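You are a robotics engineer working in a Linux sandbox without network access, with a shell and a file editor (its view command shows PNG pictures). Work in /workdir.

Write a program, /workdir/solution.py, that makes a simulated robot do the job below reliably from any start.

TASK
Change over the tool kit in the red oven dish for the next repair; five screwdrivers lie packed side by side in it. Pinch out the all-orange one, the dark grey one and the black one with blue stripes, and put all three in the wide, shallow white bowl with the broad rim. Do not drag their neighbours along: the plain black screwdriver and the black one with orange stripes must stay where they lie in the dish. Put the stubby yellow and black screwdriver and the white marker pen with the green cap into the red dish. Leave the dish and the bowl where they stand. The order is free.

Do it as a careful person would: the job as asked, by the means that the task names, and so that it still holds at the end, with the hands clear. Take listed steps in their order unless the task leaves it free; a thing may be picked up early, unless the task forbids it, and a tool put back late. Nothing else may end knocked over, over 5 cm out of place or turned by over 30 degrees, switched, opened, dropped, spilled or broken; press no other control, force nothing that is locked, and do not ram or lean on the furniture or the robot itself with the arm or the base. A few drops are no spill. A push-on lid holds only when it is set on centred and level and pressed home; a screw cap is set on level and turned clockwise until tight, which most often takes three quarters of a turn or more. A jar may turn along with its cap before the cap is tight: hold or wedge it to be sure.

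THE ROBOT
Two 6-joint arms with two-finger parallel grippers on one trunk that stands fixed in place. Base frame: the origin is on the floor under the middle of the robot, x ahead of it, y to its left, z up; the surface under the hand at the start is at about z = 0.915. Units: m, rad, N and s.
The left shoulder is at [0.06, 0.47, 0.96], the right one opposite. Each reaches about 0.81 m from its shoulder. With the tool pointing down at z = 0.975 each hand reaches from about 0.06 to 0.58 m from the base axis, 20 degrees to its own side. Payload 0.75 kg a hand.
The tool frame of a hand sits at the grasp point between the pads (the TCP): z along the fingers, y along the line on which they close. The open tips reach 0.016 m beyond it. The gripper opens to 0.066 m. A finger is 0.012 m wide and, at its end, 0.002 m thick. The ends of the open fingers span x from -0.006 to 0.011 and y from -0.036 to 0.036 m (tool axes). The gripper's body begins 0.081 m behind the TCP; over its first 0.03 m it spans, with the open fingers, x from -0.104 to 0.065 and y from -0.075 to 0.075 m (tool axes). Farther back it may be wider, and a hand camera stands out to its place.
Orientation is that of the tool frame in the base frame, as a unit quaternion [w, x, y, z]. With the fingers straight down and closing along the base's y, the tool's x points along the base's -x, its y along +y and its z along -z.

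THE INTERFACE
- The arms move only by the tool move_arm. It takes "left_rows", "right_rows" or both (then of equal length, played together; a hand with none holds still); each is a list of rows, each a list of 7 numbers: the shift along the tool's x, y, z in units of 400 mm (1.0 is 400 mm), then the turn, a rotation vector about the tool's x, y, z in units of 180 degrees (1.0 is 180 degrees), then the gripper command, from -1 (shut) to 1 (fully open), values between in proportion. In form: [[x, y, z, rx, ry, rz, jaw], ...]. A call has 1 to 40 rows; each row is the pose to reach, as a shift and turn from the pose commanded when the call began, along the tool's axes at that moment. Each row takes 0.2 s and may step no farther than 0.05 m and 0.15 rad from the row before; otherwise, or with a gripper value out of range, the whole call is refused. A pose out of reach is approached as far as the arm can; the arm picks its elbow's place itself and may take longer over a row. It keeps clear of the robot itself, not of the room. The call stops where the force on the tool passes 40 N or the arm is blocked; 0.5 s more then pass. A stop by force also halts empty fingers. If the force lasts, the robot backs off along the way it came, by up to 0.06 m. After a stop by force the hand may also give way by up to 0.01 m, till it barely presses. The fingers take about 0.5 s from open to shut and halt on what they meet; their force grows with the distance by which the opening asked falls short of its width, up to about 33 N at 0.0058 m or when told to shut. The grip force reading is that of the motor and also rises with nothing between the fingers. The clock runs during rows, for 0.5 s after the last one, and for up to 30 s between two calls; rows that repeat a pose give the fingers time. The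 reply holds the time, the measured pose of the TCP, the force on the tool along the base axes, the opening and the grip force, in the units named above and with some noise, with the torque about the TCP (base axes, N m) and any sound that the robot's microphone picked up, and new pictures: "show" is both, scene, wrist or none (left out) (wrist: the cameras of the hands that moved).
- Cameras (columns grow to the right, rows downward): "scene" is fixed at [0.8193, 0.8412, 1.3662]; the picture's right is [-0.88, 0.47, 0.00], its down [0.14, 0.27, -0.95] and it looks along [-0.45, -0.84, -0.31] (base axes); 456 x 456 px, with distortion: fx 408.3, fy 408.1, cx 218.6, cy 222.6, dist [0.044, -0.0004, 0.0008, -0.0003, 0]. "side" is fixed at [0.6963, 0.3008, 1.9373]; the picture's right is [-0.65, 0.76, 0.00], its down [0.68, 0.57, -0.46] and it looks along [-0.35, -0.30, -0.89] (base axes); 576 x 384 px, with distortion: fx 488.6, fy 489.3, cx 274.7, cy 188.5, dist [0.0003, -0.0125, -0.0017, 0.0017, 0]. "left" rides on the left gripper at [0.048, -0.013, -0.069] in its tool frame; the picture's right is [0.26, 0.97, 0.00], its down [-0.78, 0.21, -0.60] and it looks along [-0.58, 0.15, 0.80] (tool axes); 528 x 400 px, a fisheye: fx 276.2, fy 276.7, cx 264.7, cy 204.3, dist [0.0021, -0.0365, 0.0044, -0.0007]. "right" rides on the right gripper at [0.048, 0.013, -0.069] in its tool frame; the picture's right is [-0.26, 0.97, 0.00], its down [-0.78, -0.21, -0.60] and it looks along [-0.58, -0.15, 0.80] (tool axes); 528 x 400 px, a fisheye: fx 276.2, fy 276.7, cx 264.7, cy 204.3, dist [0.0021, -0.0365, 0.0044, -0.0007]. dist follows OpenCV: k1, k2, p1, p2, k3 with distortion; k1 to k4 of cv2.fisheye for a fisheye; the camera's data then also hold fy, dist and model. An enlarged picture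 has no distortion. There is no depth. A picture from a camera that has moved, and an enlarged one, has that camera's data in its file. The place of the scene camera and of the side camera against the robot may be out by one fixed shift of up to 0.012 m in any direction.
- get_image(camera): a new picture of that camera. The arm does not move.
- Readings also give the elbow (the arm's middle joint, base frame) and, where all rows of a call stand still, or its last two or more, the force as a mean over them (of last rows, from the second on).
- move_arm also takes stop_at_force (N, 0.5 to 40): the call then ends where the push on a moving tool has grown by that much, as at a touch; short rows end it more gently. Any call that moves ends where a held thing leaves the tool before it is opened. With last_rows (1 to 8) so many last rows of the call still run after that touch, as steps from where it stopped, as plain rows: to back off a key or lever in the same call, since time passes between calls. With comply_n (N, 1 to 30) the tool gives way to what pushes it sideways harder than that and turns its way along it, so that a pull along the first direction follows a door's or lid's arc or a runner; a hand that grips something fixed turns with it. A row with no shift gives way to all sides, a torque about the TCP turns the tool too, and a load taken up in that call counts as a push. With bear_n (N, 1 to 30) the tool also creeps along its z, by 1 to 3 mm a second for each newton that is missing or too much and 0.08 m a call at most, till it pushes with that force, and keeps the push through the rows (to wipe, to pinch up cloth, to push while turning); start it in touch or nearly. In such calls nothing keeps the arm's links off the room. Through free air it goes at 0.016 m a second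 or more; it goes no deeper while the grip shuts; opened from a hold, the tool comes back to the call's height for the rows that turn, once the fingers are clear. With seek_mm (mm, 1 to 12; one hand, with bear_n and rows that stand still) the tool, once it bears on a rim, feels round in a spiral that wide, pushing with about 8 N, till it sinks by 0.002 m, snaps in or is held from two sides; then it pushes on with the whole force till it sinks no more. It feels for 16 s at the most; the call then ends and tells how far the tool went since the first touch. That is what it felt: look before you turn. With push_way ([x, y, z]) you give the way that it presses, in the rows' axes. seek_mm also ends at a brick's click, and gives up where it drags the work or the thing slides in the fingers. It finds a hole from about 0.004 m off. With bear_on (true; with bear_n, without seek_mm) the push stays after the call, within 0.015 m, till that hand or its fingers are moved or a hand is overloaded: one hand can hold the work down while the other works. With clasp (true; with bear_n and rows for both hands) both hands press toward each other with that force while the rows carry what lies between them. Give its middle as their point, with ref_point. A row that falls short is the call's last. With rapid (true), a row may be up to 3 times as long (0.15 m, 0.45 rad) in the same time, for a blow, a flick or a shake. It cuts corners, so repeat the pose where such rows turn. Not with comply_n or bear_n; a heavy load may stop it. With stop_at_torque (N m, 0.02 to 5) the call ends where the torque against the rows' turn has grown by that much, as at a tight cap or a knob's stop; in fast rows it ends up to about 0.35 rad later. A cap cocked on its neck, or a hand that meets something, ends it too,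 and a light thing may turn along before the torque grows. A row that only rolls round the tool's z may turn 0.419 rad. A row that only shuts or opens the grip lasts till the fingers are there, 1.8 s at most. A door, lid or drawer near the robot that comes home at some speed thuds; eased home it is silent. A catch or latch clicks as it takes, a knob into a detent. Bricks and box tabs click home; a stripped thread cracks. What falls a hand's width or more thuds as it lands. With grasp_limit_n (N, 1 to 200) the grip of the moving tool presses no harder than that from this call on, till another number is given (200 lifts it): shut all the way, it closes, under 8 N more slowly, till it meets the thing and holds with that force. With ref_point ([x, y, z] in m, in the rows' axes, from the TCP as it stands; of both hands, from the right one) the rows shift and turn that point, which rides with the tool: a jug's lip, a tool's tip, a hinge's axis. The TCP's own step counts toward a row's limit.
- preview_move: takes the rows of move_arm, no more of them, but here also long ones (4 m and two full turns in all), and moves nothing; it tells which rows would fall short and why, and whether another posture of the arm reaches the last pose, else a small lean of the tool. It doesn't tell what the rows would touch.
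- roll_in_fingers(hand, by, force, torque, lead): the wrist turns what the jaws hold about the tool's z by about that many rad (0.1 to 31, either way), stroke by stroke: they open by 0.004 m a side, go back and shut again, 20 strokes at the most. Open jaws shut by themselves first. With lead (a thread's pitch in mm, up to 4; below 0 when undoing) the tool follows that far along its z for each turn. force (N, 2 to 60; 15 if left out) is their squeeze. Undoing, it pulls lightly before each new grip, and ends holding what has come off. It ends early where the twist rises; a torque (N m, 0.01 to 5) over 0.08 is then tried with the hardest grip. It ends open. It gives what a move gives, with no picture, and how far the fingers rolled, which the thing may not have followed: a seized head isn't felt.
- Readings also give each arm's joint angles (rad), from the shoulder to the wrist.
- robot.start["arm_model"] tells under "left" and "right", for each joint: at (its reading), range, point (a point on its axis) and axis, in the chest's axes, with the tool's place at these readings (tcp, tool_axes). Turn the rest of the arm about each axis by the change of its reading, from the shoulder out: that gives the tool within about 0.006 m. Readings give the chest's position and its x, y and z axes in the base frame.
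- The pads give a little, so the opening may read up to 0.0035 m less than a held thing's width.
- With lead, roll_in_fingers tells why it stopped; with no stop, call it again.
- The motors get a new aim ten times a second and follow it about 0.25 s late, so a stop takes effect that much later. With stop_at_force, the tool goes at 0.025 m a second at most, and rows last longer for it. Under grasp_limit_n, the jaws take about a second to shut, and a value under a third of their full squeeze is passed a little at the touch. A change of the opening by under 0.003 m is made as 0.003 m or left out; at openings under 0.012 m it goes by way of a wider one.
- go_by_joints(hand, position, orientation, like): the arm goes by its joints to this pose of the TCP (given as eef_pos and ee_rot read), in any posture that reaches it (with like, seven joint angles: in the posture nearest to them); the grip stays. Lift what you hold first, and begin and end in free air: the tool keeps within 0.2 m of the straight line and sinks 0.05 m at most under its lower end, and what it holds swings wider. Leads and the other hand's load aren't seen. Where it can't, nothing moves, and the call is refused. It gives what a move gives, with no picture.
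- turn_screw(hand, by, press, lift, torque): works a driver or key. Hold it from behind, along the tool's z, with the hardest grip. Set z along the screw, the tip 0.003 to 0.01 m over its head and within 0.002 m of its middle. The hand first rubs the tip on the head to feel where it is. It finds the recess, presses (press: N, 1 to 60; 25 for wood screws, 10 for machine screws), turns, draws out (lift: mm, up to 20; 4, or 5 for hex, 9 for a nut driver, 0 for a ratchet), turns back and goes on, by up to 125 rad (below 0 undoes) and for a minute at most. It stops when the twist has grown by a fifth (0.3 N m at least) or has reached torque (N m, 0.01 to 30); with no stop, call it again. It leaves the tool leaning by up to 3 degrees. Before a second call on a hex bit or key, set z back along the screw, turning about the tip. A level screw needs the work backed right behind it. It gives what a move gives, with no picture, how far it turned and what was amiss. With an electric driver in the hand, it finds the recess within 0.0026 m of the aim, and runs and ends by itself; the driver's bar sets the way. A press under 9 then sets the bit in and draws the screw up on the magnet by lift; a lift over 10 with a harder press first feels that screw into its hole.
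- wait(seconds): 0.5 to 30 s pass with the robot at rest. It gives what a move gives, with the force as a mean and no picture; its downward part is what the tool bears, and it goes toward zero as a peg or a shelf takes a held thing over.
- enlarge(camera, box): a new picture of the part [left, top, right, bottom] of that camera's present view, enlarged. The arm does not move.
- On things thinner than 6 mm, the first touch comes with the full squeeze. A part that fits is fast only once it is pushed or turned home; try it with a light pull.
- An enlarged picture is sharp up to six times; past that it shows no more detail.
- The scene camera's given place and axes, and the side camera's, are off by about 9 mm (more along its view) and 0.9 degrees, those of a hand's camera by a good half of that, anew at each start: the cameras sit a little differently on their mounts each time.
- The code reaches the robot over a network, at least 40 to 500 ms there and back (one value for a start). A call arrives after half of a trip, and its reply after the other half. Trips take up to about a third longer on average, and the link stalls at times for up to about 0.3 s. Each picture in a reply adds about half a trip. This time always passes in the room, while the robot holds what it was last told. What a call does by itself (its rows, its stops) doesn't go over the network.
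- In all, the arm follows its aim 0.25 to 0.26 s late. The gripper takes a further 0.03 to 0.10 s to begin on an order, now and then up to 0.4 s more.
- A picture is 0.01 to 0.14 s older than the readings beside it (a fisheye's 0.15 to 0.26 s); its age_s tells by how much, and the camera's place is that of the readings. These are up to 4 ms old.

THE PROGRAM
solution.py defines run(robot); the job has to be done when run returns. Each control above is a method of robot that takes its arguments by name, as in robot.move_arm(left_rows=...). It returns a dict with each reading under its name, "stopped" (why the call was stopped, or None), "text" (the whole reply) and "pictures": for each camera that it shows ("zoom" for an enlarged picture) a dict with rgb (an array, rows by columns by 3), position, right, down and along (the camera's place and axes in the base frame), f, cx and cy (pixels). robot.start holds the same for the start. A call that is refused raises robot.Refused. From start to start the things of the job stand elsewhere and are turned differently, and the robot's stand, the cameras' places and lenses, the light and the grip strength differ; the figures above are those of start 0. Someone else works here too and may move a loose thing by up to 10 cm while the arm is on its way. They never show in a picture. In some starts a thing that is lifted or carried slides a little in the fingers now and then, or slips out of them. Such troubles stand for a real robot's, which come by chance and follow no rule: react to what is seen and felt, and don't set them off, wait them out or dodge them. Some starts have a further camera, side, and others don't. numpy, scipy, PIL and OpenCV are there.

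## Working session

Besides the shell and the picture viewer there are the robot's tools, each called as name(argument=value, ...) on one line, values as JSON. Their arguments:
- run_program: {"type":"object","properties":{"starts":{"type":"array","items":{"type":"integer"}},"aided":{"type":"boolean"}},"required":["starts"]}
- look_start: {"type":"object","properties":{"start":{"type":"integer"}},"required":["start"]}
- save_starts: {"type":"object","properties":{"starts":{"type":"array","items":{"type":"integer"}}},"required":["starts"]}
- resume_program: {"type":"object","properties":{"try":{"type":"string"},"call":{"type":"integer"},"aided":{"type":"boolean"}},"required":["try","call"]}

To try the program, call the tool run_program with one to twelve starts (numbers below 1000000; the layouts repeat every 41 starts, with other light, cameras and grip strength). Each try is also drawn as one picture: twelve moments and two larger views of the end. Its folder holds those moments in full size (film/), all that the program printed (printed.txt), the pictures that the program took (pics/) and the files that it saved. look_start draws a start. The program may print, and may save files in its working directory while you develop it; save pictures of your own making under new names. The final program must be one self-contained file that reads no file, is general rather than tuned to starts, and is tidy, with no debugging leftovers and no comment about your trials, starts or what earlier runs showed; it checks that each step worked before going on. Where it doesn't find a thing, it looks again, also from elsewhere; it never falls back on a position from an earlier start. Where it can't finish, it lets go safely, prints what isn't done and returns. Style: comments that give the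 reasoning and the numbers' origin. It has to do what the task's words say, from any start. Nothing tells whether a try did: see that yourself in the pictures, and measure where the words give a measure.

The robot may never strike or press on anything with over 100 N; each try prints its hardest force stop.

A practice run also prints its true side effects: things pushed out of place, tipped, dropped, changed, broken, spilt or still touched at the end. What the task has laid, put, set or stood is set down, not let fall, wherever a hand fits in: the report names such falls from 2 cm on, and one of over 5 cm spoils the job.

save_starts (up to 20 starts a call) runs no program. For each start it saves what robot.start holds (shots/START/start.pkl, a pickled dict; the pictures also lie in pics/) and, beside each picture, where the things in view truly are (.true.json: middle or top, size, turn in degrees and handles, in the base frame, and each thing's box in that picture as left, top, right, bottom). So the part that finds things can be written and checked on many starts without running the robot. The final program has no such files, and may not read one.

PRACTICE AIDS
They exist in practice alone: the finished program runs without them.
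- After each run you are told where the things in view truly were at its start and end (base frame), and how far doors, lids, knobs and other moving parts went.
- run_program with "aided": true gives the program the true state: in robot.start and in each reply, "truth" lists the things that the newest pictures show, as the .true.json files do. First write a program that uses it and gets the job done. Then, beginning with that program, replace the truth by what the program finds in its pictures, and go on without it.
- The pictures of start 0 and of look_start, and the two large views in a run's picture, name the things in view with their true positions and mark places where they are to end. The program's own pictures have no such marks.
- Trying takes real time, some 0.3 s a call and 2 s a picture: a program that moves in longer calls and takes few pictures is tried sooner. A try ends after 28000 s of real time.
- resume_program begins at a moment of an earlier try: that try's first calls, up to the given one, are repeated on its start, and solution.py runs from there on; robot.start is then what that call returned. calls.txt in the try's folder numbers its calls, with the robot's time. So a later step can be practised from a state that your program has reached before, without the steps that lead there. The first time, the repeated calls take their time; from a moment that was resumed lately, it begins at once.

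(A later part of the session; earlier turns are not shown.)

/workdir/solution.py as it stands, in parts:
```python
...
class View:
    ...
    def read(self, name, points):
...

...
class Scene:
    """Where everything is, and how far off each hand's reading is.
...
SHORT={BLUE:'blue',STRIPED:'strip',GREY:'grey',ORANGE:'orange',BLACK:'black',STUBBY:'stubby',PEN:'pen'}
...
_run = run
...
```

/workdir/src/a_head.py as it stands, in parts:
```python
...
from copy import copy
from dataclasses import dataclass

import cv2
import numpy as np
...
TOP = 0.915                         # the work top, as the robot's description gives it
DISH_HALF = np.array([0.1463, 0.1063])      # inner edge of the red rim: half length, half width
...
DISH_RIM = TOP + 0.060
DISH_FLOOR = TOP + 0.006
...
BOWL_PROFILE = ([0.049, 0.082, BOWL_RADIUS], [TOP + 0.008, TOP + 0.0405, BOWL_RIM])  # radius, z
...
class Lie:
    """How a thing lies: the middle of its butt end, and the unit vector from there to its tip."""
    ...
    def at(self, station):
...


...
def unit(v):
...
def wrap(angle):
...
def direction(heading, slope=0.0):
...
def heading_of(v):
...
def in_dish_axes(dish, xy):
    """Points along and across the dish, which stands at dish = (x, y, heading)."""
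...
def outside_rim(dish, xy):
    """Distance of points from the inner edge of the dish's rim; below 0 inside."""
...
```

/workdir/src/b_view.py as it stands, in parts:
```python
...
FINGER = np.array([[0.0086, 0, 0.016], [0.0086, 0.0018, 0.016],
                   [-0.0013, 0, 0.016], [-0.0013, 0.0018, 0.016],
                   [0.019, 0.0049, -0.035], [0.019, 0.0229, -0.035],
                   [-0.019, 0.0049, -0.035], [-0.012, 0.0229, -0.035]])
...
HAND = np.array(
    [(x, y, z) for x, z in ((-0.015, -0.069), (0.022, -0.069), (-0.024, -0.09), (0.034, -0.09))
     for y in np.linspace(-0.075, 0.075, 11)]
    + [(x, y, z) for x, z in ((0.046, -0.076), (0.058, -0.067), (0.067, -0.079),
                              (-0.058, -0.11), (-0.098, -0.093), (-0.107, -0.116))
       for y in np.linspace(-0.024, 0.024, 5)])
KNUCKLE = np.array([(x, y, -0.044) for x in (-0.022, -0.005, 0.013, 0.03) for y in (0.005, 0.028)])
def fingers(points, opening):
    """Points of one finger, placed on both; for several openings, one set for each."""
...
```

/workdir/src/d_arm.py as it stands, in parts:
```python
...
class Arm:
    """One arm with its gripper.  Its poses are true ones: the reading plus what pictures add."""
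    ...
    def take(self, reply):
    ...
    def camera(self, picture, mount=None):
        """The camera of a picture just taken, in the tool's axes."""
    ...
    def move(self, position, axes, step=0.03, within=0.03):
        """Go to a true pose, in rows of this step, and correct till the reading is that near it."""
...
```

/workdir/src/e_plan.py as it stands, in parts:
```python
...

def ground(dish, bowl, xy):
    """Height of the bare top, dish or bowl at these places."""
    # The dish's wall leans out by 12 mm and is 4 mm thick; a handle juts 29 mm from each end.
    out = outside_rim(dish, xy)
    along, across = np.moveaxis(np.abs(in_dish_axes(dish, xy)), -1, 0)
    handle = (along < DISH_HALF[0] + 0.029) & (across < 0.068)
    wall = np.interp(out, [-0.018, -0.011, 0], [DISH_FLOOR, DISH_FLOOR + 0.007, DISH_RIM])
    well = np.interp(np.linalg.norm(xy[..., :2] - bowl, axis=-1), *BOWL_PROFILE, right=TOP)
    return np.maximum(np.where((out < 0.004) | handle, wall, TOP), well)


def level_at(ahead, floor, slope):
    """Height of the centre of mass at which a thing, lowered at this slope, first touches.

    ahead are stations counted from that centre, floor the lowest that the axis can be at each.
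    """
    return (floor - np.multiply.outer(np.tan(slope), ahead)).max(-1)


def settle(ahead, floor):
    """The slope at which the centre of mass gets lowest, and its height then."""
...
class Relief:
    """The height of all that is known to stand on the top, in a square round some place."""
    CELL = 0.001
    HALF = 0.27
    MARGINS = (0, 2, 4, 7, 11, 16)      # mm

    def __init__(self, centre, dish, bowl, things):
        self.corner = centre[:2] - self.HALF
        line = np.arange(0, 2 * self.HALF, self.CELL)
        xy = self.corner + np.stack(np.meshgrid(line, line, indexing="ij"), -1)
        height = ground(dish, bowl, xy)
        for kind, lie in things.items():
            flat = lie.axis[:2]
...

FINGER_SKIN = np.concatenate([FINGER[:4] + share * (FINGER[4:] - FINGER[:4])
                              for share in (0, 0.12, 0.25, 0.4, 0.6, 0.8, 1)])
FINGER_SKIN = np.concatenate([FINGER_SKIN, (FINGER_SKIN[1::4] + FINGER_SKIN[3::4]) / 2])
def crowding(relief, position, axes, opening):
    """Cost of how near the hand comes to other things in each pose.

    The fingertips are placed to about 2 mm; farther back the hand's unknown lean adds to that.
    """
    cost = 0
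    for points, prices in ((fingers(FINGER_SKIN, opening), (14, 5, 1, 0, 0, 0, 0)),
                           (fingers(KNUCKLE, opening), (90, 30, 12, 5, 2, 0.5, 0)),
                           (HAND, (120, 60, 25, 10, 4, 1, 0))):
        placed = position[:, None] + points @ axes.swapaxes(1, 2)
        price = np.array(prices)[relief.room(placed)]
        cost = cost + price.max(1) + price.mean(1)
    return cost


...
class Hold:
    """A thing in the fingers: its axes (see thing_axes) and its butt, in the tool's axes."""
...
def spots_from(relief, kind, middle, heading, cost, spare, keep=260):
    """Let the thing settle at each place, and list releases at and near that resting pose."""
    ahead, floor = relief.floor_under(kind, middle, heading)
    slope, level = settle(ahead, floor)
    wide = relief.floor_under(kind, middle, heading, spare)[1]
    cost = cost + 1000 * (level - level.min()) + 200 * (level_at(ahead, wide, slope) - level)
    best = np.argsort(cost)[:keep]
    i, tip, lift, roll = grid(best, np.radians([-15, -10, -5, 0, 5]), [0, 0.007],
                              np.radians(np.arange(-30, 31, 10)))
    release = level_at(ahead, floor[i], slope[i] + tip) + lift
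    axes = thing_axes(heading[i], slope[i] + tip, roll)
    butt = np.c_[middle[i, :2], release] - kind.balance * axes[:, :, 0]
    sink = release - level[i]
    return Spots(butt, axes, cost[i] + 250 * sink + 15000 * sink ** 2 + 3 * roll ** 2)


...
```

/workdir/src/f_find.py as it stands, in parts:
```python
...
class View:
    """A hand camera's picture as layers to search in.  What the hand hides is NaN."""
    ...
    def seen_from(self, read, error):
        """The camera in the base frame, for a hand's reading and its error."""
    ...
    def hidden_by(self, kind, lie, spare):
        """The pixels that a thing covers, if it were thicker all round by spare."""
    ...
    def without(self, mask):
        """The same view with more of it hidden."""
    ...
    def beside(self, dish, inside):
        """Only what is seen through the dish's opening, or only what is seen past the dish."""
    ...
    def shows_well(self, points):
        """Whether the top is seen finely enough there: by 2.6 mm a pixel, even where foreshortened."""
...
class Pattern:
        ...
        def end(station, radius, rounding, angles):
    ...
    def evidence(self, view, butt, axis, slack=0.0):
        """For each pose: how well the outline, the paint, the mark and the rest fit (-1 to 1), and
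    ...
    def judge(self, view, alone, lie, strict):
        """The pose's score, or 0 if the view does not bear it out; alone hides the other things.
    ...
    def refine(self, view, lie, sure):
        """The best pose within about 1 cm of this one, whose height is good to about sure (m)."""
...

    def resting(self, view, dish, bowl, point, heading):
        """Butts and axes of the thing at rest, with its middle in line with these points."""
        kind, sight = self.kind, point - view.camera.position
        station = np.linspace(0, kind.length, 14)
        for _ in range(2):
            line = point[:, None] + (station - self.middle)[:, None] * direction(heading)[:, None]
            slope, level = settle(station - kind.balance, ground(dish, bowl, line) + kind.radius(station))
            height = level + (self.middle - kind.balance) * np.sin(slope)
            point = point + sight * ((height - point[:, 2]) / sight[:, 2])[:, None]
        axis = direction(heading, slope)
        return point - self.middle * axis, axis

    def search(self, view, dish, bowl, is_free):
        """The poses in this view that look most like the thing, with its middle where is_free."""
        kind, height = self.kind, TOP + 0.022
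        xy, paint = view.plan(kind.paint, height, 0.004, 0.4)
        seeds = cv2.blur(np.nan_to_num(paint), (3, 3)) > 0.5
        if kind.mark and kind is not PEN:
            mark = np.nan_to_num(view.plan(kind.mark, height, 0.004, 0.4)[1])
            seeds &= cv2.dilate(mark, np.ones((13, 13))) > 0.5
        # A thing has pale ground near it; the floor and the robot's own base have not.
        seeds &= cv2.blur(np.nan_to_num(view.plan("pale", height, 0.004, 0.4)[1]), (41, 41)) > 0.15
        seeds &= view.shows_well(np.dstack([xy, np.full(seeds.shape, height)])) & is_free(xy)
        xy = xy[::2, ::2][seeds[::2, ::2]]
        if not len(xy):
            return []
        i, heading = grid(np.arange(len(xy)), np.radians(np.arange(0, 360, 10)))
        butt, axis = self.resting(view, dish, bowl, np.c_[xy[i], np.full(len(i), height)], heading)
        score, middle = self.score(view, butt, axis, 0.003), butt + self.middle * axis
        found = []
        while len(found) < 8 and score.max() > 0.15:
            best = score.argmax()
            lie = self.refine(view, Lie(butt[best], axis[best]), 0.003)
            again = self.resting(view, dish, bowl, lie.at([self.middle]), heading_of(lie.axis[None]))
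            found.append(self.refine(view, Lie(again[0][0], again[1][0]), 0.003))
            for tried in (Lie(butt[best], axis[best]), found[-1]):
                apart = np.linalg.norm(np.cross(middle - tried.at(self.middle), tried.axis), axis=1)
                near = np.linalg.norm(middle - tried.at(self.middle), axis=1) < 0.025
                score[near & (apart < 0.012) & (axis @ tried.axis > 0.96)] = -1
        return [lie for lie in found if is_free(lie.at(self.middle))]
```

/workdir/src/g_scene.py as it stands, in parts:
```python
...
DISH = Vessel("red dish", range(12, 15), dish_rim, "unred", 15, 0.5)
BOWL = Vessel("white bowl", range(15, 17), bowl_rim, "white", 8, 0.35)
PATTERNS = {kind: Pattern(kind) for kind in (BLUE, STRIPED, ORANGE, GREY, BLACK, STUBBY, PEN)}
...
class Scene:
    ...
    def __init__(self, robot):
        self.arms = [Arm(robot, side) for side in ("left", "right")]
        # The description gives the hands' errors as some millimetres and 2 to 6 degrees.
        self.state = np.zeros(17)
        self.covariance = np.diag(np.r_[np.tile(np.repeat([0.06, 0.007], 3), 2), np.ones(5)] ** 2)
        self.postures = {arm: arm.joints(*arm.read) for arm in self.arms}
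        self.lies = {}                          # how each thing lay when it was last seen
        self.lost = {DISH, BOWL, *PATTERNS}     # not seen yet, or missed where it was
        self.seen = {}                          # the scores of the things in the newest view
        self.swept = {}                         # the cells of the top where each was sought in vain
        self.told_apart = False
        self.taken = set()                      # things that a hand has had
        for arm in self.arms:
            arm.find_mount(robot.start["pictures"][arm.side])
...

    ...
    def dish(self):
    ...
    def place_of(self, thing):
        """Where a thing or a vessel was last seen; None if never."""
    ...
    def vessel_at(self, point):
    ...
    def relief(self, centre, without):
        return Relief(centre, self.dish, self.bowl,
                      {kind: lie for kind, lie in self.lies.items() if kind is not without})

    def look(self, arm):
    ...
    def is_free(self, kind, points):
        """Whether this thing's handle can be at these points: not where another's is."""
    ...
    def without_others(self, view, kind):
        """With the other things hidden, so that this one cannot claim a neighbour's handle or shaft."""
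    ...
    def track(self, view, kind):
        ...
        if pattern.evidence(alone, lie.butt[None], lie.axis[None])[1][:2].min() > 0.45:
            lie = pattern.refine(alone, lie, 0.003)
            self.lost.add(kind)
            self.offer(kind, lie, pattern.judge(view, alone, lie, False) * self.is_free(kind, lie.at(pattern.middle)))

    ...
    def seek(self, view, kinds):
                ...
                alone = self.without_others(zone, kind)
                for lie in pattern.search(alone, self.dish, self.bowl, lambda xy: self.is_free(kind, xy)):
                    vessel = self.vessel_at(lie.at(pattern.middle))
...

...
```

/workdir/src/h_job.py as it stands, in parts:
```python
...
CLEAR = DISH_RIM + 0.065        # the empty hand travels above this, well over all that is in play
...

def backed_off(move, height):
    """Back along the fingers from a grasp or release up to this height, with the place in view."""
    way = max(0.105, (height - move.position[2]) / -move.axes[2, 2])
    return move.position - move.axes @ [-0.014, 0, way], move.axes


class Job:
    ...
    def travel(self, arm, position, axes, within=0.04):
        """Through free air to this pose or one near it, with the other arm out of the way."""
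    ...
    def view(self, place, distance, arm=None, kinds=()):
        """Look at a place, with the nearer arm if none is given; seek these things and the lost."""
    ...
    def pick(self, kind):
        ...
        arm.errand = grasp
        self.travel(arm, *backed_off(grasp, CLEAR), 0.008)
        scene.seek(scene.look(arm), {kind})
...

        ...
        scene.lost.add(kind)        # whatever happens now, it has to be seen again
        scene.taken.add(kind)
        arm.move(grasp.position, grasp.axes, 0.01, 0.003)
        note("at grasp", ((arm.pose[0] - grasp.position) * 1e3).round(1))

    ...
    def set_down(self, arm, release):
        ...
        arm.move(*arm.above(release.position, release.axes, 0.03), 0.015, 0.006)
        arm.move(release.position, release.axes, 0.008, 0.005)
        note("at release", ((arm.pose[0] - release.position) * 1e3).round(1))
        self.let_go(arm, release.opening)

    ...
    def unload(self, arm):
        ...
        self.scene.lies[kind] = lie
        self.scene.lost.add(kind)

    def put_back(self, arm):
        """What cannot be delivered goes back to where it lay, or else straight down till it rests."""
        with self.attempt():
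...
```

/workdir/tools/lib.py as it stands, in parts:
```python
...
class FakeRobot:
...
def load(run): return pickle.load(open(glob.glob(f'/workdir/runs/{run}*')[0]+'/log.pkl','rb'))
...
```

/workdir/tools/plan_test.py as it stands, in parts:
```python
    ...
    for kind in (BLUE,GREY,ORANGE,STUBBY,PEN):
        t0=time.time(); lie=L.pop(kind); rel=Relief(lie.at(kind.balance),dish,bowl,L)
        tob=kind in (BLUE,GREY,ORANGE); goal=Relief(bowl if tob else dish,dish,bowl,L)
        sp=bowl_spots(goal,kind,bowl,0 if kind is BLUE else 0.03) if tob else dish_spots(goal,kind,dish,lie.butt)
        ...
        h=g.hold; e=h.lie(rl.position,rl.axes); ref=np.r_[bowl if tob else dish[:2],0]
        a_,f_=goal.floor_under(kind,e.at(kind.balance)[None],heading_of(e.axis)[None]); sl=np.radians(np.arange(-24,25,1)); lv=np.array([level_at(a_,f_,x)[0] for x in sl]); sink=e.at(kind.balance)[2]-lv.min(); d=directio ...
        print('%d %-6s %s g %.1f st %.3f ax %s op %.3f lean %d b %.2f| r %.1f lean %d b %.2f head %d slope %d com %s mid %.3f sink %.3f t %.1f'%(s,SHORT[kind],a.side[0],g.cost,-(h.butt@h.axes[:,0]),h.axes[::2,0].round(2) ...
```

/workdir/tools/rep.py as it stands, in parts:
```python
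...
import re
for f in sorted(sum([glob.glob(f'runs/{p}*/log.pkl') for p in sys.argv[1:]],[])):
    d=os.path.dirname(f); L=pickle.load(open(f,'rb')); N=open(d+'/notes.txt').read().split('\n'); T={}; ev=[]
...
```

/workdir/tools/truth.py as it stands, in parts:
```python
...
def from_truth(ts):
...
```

```bash
cd /workdir && cat > tools/cap.py <<'EOF'
# re-run each logged try's own solution.py against its logged replies, capturing the inputs of track/in_fingers
import sys,glob,pickle,os,copy
import numpy as np, cv2
from multiprocessing import Pool
cv2.setNumThreads(1)
def one(d):
    L=pickle.load(open(d+'/log.pkl','rb'))
    import types; M=types.ModuleType('sol'); sys.modules['sol']=M; exec(open(d+'/solution.py').read(),M.__dict__)
    class R:
        start=L[0][2]; Refused=KeyError; i=0
        def move_arm(s,**kw): s.i+=1; return L[s.i][2]
    r=R(); out=[]; T={}; st=M.Scene.study
    def study(S,arm,pic):
        before={M.SHORT[k]:(l.butt.copy(),l.axis.copy()) for k,l in S.lies.items()}; s0=S.state.copy(); lost={M.SHORT.get(k) for k in S.lost}
        tr=M.Scene.track; snap={}
        def track(S_,view,kind):
            if not snap: snap.update({M.SHORT[k]:(l.butt.copy(),l.axis.copy()) for k,l in S.lies.items()})
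            tr(S_,view,kind)
        M.Scene.track=track; v=st(S,arm,pic); M.Scene.track=tr
        T.update({t['name']:t for t in arm.reply['truth']})
        out.append(dict(i=r.i,side=arm.side,error=arm.error.copy(),mount=arm.mount.copy(),state=S.state.copy(),lies=snap,lost=lost,load=M.SHORT.get(arm.load),hold=arm.load and (arm.hold.axes,arm.hold.butt,arm.hold.width),truth=dict(T),now={t['name'] for t in arm.reply['truth']}))
        return v
    M.Scene.study=study
    try: M._run(r)
    except Exception as e: print(d,repr(e))
    pickle.dump(out,open(d+'/snap.pkl','wb')); return d,r.i,len(L)-1
with Pool(2) as p: print(p.map(one,[os.path.dirname(f) for pre in sys.argv[1:] for f in sorted(glob.glob(f'runs/{pre}*/log.pkl'))]))
EOF
time python tools/cap.py 016; nproc
```

```text
[('runs/016_start108', 151, 151), ('runs/016_start112', 137, 137), ('runs/016_start26', 140, 140), ('runs/016_start30', 128, 128), ('runs/016_start37', 127, 127), ('runs/016_start4', 129, 129)]
2
real	2m30.801s
user	4m52.910s
sys	0m2.965s
```

```bash
cd /workdir && cat > tools/ev4.py <<'EOF'
exec(open('/workdir/tools/lib.py').read())
from multiprocessing import Pool
cv2.setNumThreads(1)
INV={v:k for k,v in SHORT.items()}
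def scenes(d):
    L=pickle.load(open(d+'/log.pkl','rb')); S=Scene.__new__(Scene); S.arms=[Arm(FakeRobot(L[0][2]),h) for h in('left','right')]
    for s in pickle.load(open(d+'/snap.pkl','rb')):
        A=S.arms[s['side']=='right']; r=L[s['i']][2]; A.take(r); A.error,A.mount=s['error'],s['mount']; S.state=s['state']
        S.lies={INV[k]:Lie(*l) for k,l in s['lies'].items()}; S.lost={INV[k] for k in s['lost'] if k}; S.seen={}; S.swept={}
        v=View(A.camera(r['pictures'][A.side]),A.opening); v.camera=v.seen_from(A.read,A.error)
        if s['load']: v=v.without(v.hidden_by(INV[s['load']],Hold(*s['hold']).lie(*A.pose),.004))
        yield s,S,A,v
def one(d):
    out=[]
    for s,S,A,v in scenes(d):
        dt,b,Lt=from_truth(s['truth'].values()); dd=S.dish.copy(); dd[2]=dt[2]+wrap(2*(dd[2]-dt[2]))/2
        for k,lie in S.lies.items():
            if k not in Lt or k in S.lost or S.vessel_at(S.place_of(k)) is BOWL: continue
            P=PATTERNS[k]; z=v.beside(S.dish,S.vessel_at(S.place_of(k)) is DISH); al=S.without_others(z,k)
            if not v.shows_well(lie.at(P.middle)) or P.evidence(al,lie.butt[None],lie.axis[None])[1][:2].min()<.45: continue
            def rest(l):
                b_,a_=P.resting(al,S.dish,S.bowl,l.at([P.middle]),heading_of(l.axis[None])); return Lie(b_[0],a_[0])
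            def err(l):
                p,q=l.at(k.length/2),Lt[k].at(k.length/2); e=in_dish_axes(dd,p)-in_dish_axes(dt,q); h=heading_of(Lt[k].axis)-dt[2]
                return np.r_[e@[np.cos(h),np.sin(h)],e@[-np.sin(h),np.cos(h)],(p-q)[2],np.degrees(wrap(heading_of(l.axis)-dd[2]-h))/1e3]*1e3
            a=P.refine(al,lie,.003)
            if np.abs(err(a)[:2]).max()>15: continue
            c=P.refine(al,rest(lie),.0015); e=P.refine(al,rest(a),.001)
            out.append((SHORT[k],A.read[0][2],[err(x) for x in(a,c,e,rest(a))],[P.judge(z,al,x,False) for x in (a,c,e,rest(a))]))
    return out
if __name__=='__main__':
  with Pool(2) as p: R=sum(p.map(one,[os.path.dirname(f) for f in sorted(glob.glob('runs/016*/snap.pkl'))]),[])
  for grp,names in (('row',('blue','grey','orange','black','strip')),('stubby',('stubby',)),('pen',('pen',))):
    for nm,lo,hi in(('near',0,1),('hover',1,1.06),('far',1.06,2)):
        E=np.array([r[2] for r in R if r[0] in names and lo<r[1]<hi]); J=np.array([r[3] for r in R if r[0] in names and lo<r[1]<hi])
        if len(E): print(f'{grp:6s} {nm:5s} {len(E):3d}',' | '.join(' '.join('%4.1f/%.1f'%(m,s) for m,s in zip(E[:,j].mean(0),E[:,j].std(0)))+' j%.2f'%J[:,j].mean() for j in range(4)))
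EOF
time python tools/ev4.py
```

```text
row    near   64  0.3/2.2 -0.8/3.0 -3.9/2.5 -0.9/2.7 j0.51 |  0.0/1.9 -0.3/2.1 -1.4/1.3 -0.6/2.7 j0.50 | -0.3/1.6 -0.3/2.0 -1.3/1.3 -0.7/2.9 j0.49 |  0.7/1.8 -0.3/1.9 -1.2/1.3 -0.9/2.7 j0.44
row    hover  68  0.8/2.2 -0.4/2.6 -3.6/2.3 -0.5/1.7 j0.64 |  0.5/2.0 -0.3/1.8 -1.4/1.5 -0.5/1.6 j0.63 |  0.5/2.1 -0.2/1.7 -1.3/1.4 -0.4/1.7 j0.63 |  1.0/1.7 -0.3/1.6 -1.1/1.4 -0.5/1.7 j0.60
row    far    80  1.8/3.2  0.6/2.7 -4.3/2.6 -0.3/1.6 j0.78 |  2.4/2.2 -0.3/1.9 -0.6/0.9 -0.2/1.7 j0.77 |  2.4/2.4 -0.4/1.8 -0.5/0.9 -0.2/1.7 j0.77 |  2.3/2.4 -0.3/1.8 -0.4/0.9 -0.3/1.6 j0.74
stubby near    8 -0.8/1.9 -0.7/2.2 -4.5/2.7  0.2/1.9 j0.89 | -0.3/2.1 -0.3/1.7 -2.6/1.1 -0.8/3.3 j0.86 | -0.2/2.0 -0.5/1.5 -2.1/0.9 -1.6/2.9 j0.86 |  0.4/3.1 -0.3/1.4 -1.8/0.9  0.2/1.9 j0.77
stubby hover  10 -0.3/2.4 -1.5/2.4 -2.4/2.9 -0.7/2.3 j0.95 |  0.8/2.5 -1.5/2.1 -2.4/0.9 -1.8/2.7 j0.93 |  0.9/2.6 -1.4/1.9 -2.1/0.8 -1.7/2.8 j0.92 |  1.0/2.6 -0.9/1.8 -1.9/0.8 -0.7/2.3 j0.87
stubby far    22  0.4/2.6  0.2/3.4 -2.7/2.7  1.2/4.3 j0.88 |  1.0/2.6  0.2/2.9 -1.9/0.9  1.5/4.8 j0.86 |  1.1/3.0  0.3/2.8 -1.8/0.8  1.4/5.3 j0.86 |  1.4/2.4  0.0/2.6 -1.7/0.9  1.2/4.3 j0.83
pen    near    6 -0.6/2.1  1.2/2.3  1.8/2.0 -0.3/0.6 j0.81 | -0.8/1.8  1.2/2.4  0.7/1.1 -0.3/0.6 j0.79 | -1.6/1.0  1.2/2.4  0.1/0.4 -0.3/0.6 j0.76 | -0.2/2.2  1.1/2.5  0.0/0.0 -0.3/0.6 j0.72
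pen    hover   5  0.8/2.7  3.1/2.2  1.6/1.2 -0.1/0.6 j0.88 |  0.9/2.7  3.1/2.3  0.7/0.6 -0.1/0.6 j0.87 |  0.9/2.5  3.0/2.3  0.3/0.2 -0.2/0.7 j0.87 |  1.0/2.7  3.0/2.3  0.0/0.0 -0.1/0.6 j0.86
pen    far     6 -1.6/1.1  1.3/0.8  1.4/1.3 -0.2/0.9 j0.81 | -1.7/1.5  1.2/0.6  0.2/0.2 -0.4/0.6 j0.80 | -1.7/1.5  1.1/0.5  0.1/0.2 -0.3/0.5 j0.80 | -1.4/1.4  1.1/0.6  0.0/0.0 -0.2/0.9 j0.80
real	0m29.637s
user	0m55.858s
sys	0m0.148s
```

```bash
cd /workdir && python - <<'EOF'
def sub(f, a, b):
    s=open(f).read(); assert s.count(a)==1,(f,a,s.count(a)); open(f,'w').write(s.replace(a,b))
f='src/e_plan.py'
s=open(f).read()
a=s.index("def ground("); b=s.index("def level_at(")
s=s[:a]+'''def surface(dish, bowl, things, xy):
    """Height at these places of the top, the dish, the bowl, or a thing that lies there."""
    # The dish's wall leans out by 12 mm and is 4 mm thick; a handle juts 29 mm from each end.
    xy, out = xy[..., :2], outside_rim(dish, xy)
    along, across = np.moveaxis(np.abs(in_dish_axes(dish, xy)), -1, 0)
    handle = (along < DISH_HALF[0] + 0.029) & (across < 0.068)
    wall = np.interp(out, [-0.018, -0.011, 0], [DISH_FLOOR, DISH_FLOOR + 0.007, DISH_RIM])
    well = np.interp(np.linalg.norm(xy - bowl, axis=-1), *BOWL_PROFILE, right=TOP)
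    height = np.maximum(np.where((out < 0.004) | handle, wall, TOP), well)
    for kind, lie in things.items():
        flat, offset = lie.axis[:2], xy - lie.butt[:2]
        station = offset @ flat / max(flat @ flat, 0.05)
        rise = kind.radius(station) ** 2 - (offset @ unit(flat[::-1] * [1, -1])) ** 2
        crest = lie.butt[2] + station * lie.axis[2] + np.sqrt(np.abs(rise))
        covered = (rise > 0) & (station > 0) & (station < kind.length)
        height = np.where(covered, np.maximum(height, crest), height)
    return height


def floor_under(height_at, kind, middle, heading, count, degrees, spare=0.0):
    """Stations counted from the centre of mass at middle, and the lowest the axis can be at each.

    The underside is probed at so many stations, and at these angles from straight down.
    """
    station, angle = np.linspace(0, kind.length, count), np.radians(degrees)
    ahead, radius = station - kind.balance, kind.radius(station)[:, None]
    along, aside = (direction(heading + a)[:, None, None] for a in (0, np.pi / 2))
    points = (middle[:, None, None] + ahead[:, None, None] * along
              + ((radius + spare) * np.sin(angle))[..., None] * aside)
    return ahead, (height_at(points) + radius * np.cos(angle)).max(-1)


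'''+s[b:]
a=s.index("    MARGINS = (0, 2"); b=s.index("FINGER_SKIN = np.concatenate([FINGER[:4]")
s=s[:a]+'''    MARGINS = (-3, 0, 2, 4, 7, 11, 16)      # mm

    def __init__(self, centre, height_at):
        self.corner = centre[:2] - self.HALF
        line = np.arange(0, 2 * self.HALF, self.CELL)
        xy = self.corner + np.stack(np.meshgrid(line, line, indexing="ij"), -1)
        self.height = height_at(xy).astype(np.float32)
        self.grown = []
        for margin in self.MARGINS:
            disc = cv2.getStructuringElement(cv2.MORPH_ELLIPSE, (2 * abs(margin) + 1,) * 2)
            outer, spread = (np.maximum, cv2.dilate) if margin > 0 else (np.minimum, cv2.erode)
            self.grown.append(outer(self.height + margin * 0.001, spread(self.height, disc)))

    def cells(self, points):
        index = np.clip(np.rint((points[..., :2] - self.corner) / self.CELL).astype(int),
                        0, len(self.height) - 1)
        return index[..., 0], index[..., 1]

    def height_at(self, points):
        return self.height[self.cells(points)]

    def room(self, points):
        """How many of the margins each point keeps; 0 if it is deep inside something."""
        cells = self.cells(points)
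        return sum(points[..., 2] > grown[cells] for grown in self.grown)


'''+s[b:]
open(f,'w').write(s)
sub(f,'''    for points, prices in ((fingers(FINGER_SKIN, opening), (14, 5, 1, 0, 0, 0, 0)),
                           (fingers(KNUCKLE, opening), (90, 30, 12, 5, 2, 0.5, 0)),
                           (HAND, (120, 60, 25, 10, 4, 1, 0))):''','''    for points, prices in ((fingers(FINGER_SKIN, opening), (70, 18, 5, 1, 0, 0, 0, 0)),
                           (fingers(KNUCKLE, opening), (200, 90, 30, 12, 5, 2, 0.5, 0)),
                           (HAND, (300, 120, 60, 25, 10, 4, 1, 0))):''')
sub(f,'''    ahead, floor = relief.floor_under(kind, middle, heading)
    slope, level = settle(ahead, floor)
    wide = relief.floor_under(kind, middle, heading, spare)[1]
''','''    probes = (relief.height_at, kind, middle, heading, 36, [-80, -55, -28, 0, 28, 55, 80])
    ahead, floor = floor_under(*probes)
    slope, level = settle(ahead, floor)
    wide = floor_under(*probes, spare)[1]
''')

f='src/f_find.py'
s=open(f).read()
a=s.index("    def resting(self"); b=s.index('        """The poses in this view that look most')
s=s[:a]+'''    def resting(self, view, support, point, heading):
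        """Butts and axes of the thing at rest on the support, with its middle seen at each point."""
        kind, sight = self.kind, point - view.camera.position
        lead = self.middle - kind.balance
        for _ in range(2):
            middle = point - lead * direction(heading)
            slope, level = settle(*floor_under(support, kind, middle, heading, 14, [-40, 0, 40]))
            point = point + sight * ((level + lead * np.sin(slope) - point[:, 2]) / sight[:, 2])[:, None]
        axis = direction(heading, slope)
        return point - self.middle * axis, axis

    def reseat(self, view, support, lie):
        """The best pose near this one that is all but at rest on the support."""
        butt, axis = self.resting(view, support, lie.at([self.middle]), heading_of(lie.axis[None]))
        return self.refine(view, Lie(butt[0], axis[0]), 0.0015)

    def search(self, view, support, is_free):
'''+s[b:]
open(f,'w').write(s)
sub(f,"self.resting(view, dish, bowl, np.c_[xy[i]","self.resting(view, support, np.c_[xy[i]")
sub(f,'''            again = self.resting(view, dish, bowl, lie.at([self.middle]), heading_of(lie.axis[None]))
            found.append(self.refine(view, Lie(again[0][0], again[1][0]), 0.003))
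''','''            found.append(self.reseat(view, support, lie))
''')

f='src/g_scene.py'
sub(f,'''        return Relief(centre, self.dish, self.bowl,
                      {kind: lie for kind, lie in self.lies.items() if kind is not without})
''','''        things = {kind: lie for kind, lie in self.lies.items() if kind is not without}
        return Relief(centre, partial(surface, self.dish, self.bowl, things))

    def support(self, kind):
        """The surface that a thing can rest on.  Only what has been carried can lie on others."""
        later = self.taken[self.taken.index(kind):] if kind in self.taken else self.lies
        things = {other: lie for other, lie in self.lies.items()
                  if other not in later and other not in self.lost}
        return partial(surface, self.dish, self.bowl, things)

    def touch(self, point):
        """The hand has been at work here, and may have nudged the vessel by some millimetres."""
        vessel = self.vessel_at(point)
        if vessel:
            part = vessel.part[:2]
            self.covariance[part, part] += 0.002 ** 2
''')
sub(f,"        self.taken = set()                      # things that a hand has had","        self.taken = []                         # things that a hand has had, in that order")
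sub(f,"            lie = pattern.refine(alone, lie, 0.003)\n","            lie = pattern.reseat(alone, self.support(kind), lie)\n")
sub(f,"pattern.search(alone, self.dish, self.bowl, lambda xy: self.is_free(kind, xy))","pattern.search(alone, self.support(kind), partial(self.is_free, kind))")
sub('src/a_head.py',"from dataclasses import dataclass\n","from dataclasses import dataclass\nfrom functools import partial\n")

f='src/h_job.py'
sub(f,"        scene.taken.add(kind)\n","        scene.taken = [other for other in scene.taken if other is not kind] + [kind]\n        scene.touch(source)\n")
sub(f,"        self.scene.lost.add(kind)\n\n    def put_back","        self.scene.lost.add(kind)\n        self.scene.touch(self.scene.place_of(kind))\n\n    def put_back")
sub(f,'''def backed_off(move, height):
    """Back along the fingers from a grasp or release up to this height, with the place in view."""
    way = max(0.105, (height - move.position[2]) / -move.axes[2, 2])
    return move.position - move.axes @ [-0.014, 0, way], move.axes
''','''def backed_off(move, height, place=None):
    """Back along the fingers from a grasp or release up to this height, with a place in view."""
    place = move.position if place is None else (move.position + 2 * place) / 3
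    way = max(0.105, (height - place[2]) / -move.axes[2, 2])
    return place - move.axes @ [-0.014, 0, way], move.axes
''')
sub(f,"self.travel(arm, *backed_off(grasp, CLEAR), 0.008)","self.travel(arm, *backed_off(grasp, CLEAR, source), 0.012)")
sub(f,"        arm.move(release.position, release.axes, 0.008, 0.005)\n","        arm.move(release.position, release.axes, 0.008, 0.008)\n")
s=open('tools/plan_test.py').read()
s=s.replace("Relief(lie.at(kind.balance),dish,bowl,L)","Relief(lie.at(kind.balance),partial(surface,dish,bowl,L))").replace("Relief(bowl if tob else dish,dish,bowl,L)","Relief(bowl if tob else dish,partial(surface,dish,bowl,L))").replace("goal.floor_under(kind,e.at(kind.balance)[None],heading_of(e.axis)[None])","floor_under(goal.height_at,kind,e.at(kind.balance)[None],heading_of(e.axis)[None],36,[-80,-55,-28,0,28,55,80])")
open('tools/plan_test.py','w').write(s)
EOF
grep -n "ground(" src/*.py; python tools/plan_test.py 26 37 | cut -c1-190; tools/build.sh tools/truth.py tools/watch.py tools/devlog.py
```

```text
26 blue   l g 6.7 st 0.121 ax [-0.97 -0.26] op 0.017 lean 33 b 0.64| r 21.6 lean 35 b 0.44 head 110 slope -4 com [-0.015  0.013  0.97 ] mid 0.051 sink 0.022 t 1.7
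26 grey   l g 3.6 st 0.117 ax [-0.97 -0.26] op 0.025 lean 19 b 0.63| r 20.7 lean 34 b 0.51 head 100 slope -2 com [-0.039 -0.007  0.968] mid 0.047 sink 0.009 t 2.3
26 orange l g 4.1 st 0.108 ax [-0.94 -0.34] op 0.025 lean 20 b 0.55| r 30.3 lean 41 b 0.45 head 110 slope -8 com [0.015 0.018 0.975] mid 0.036 sink 0.023 t 2.5
26 stubby r g 8.6 st 0.077 ax [-0.97 -0.26] op 0.017 lean 28 b 0.76| r 0.5 lean 15 b 0.98 head -90 slope -1 com [ 0.    -0.05   0.937] mid 0.061 sink 0.000 t 0.6
26 pen    l g 1.2 st 0.063 ax [0.98 0.17] op 0.037 lean 9 b 1.63| r 1.5 lean 9 b 1.41 head -89 slope 0 com [-0.025  0.05   0.93 ] mid 0.058 sink 0.000 t 1.3
37 blue   r g 1.7 st 0.122 ax [-0.94 -0.34] op 0.025 lean 23 b 0.94| r 16.6 lean 35 b 0.43 head -120 slope 0 com [-0.017 -0.01   0.962] mid 0.051 sink 0.014 t 1.5
37 grey   r g 0.4 st 0.117 ax [-0.94 -0.34] op 0.025 lean 20 b 1.08| r 18.5 lean 37 b 0.63 head -109 slope -2 com [-0.038  0.013  0.968] mid 0.047 sink 0.009 t 1.8
37 orange r g 6.3 st 0.114 ax [-0.91 -0.42] op 0.025 lean 24 b 1.33| r 19.2 lean 40 b 0.51 head -130 slope -3 com [ 0.015 -0.029  0.966] mid 0.042 sink 0.020 t 1.9
37 stubby r g 21.3 st 0.080 ax [-0.91 -0.42] op 0.025 lean 38 b 0.34| r 0.5 lean 25 b 0.94 head 120 slope 0 com [-0.013 -0.07   0.937] mid 0.063 sink 0.000 t 0.6
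37 pen    l g 6.7 st 0.040 ax [0.91 0.42] op 0.037 lean 24 b 0.65| r 5.2 lean 31 b 0.64 head -90 slope 4 com [-0.025  0.05   0.936] mid 0.058 sink 0.006 t 1.2
1720 solution.py
```

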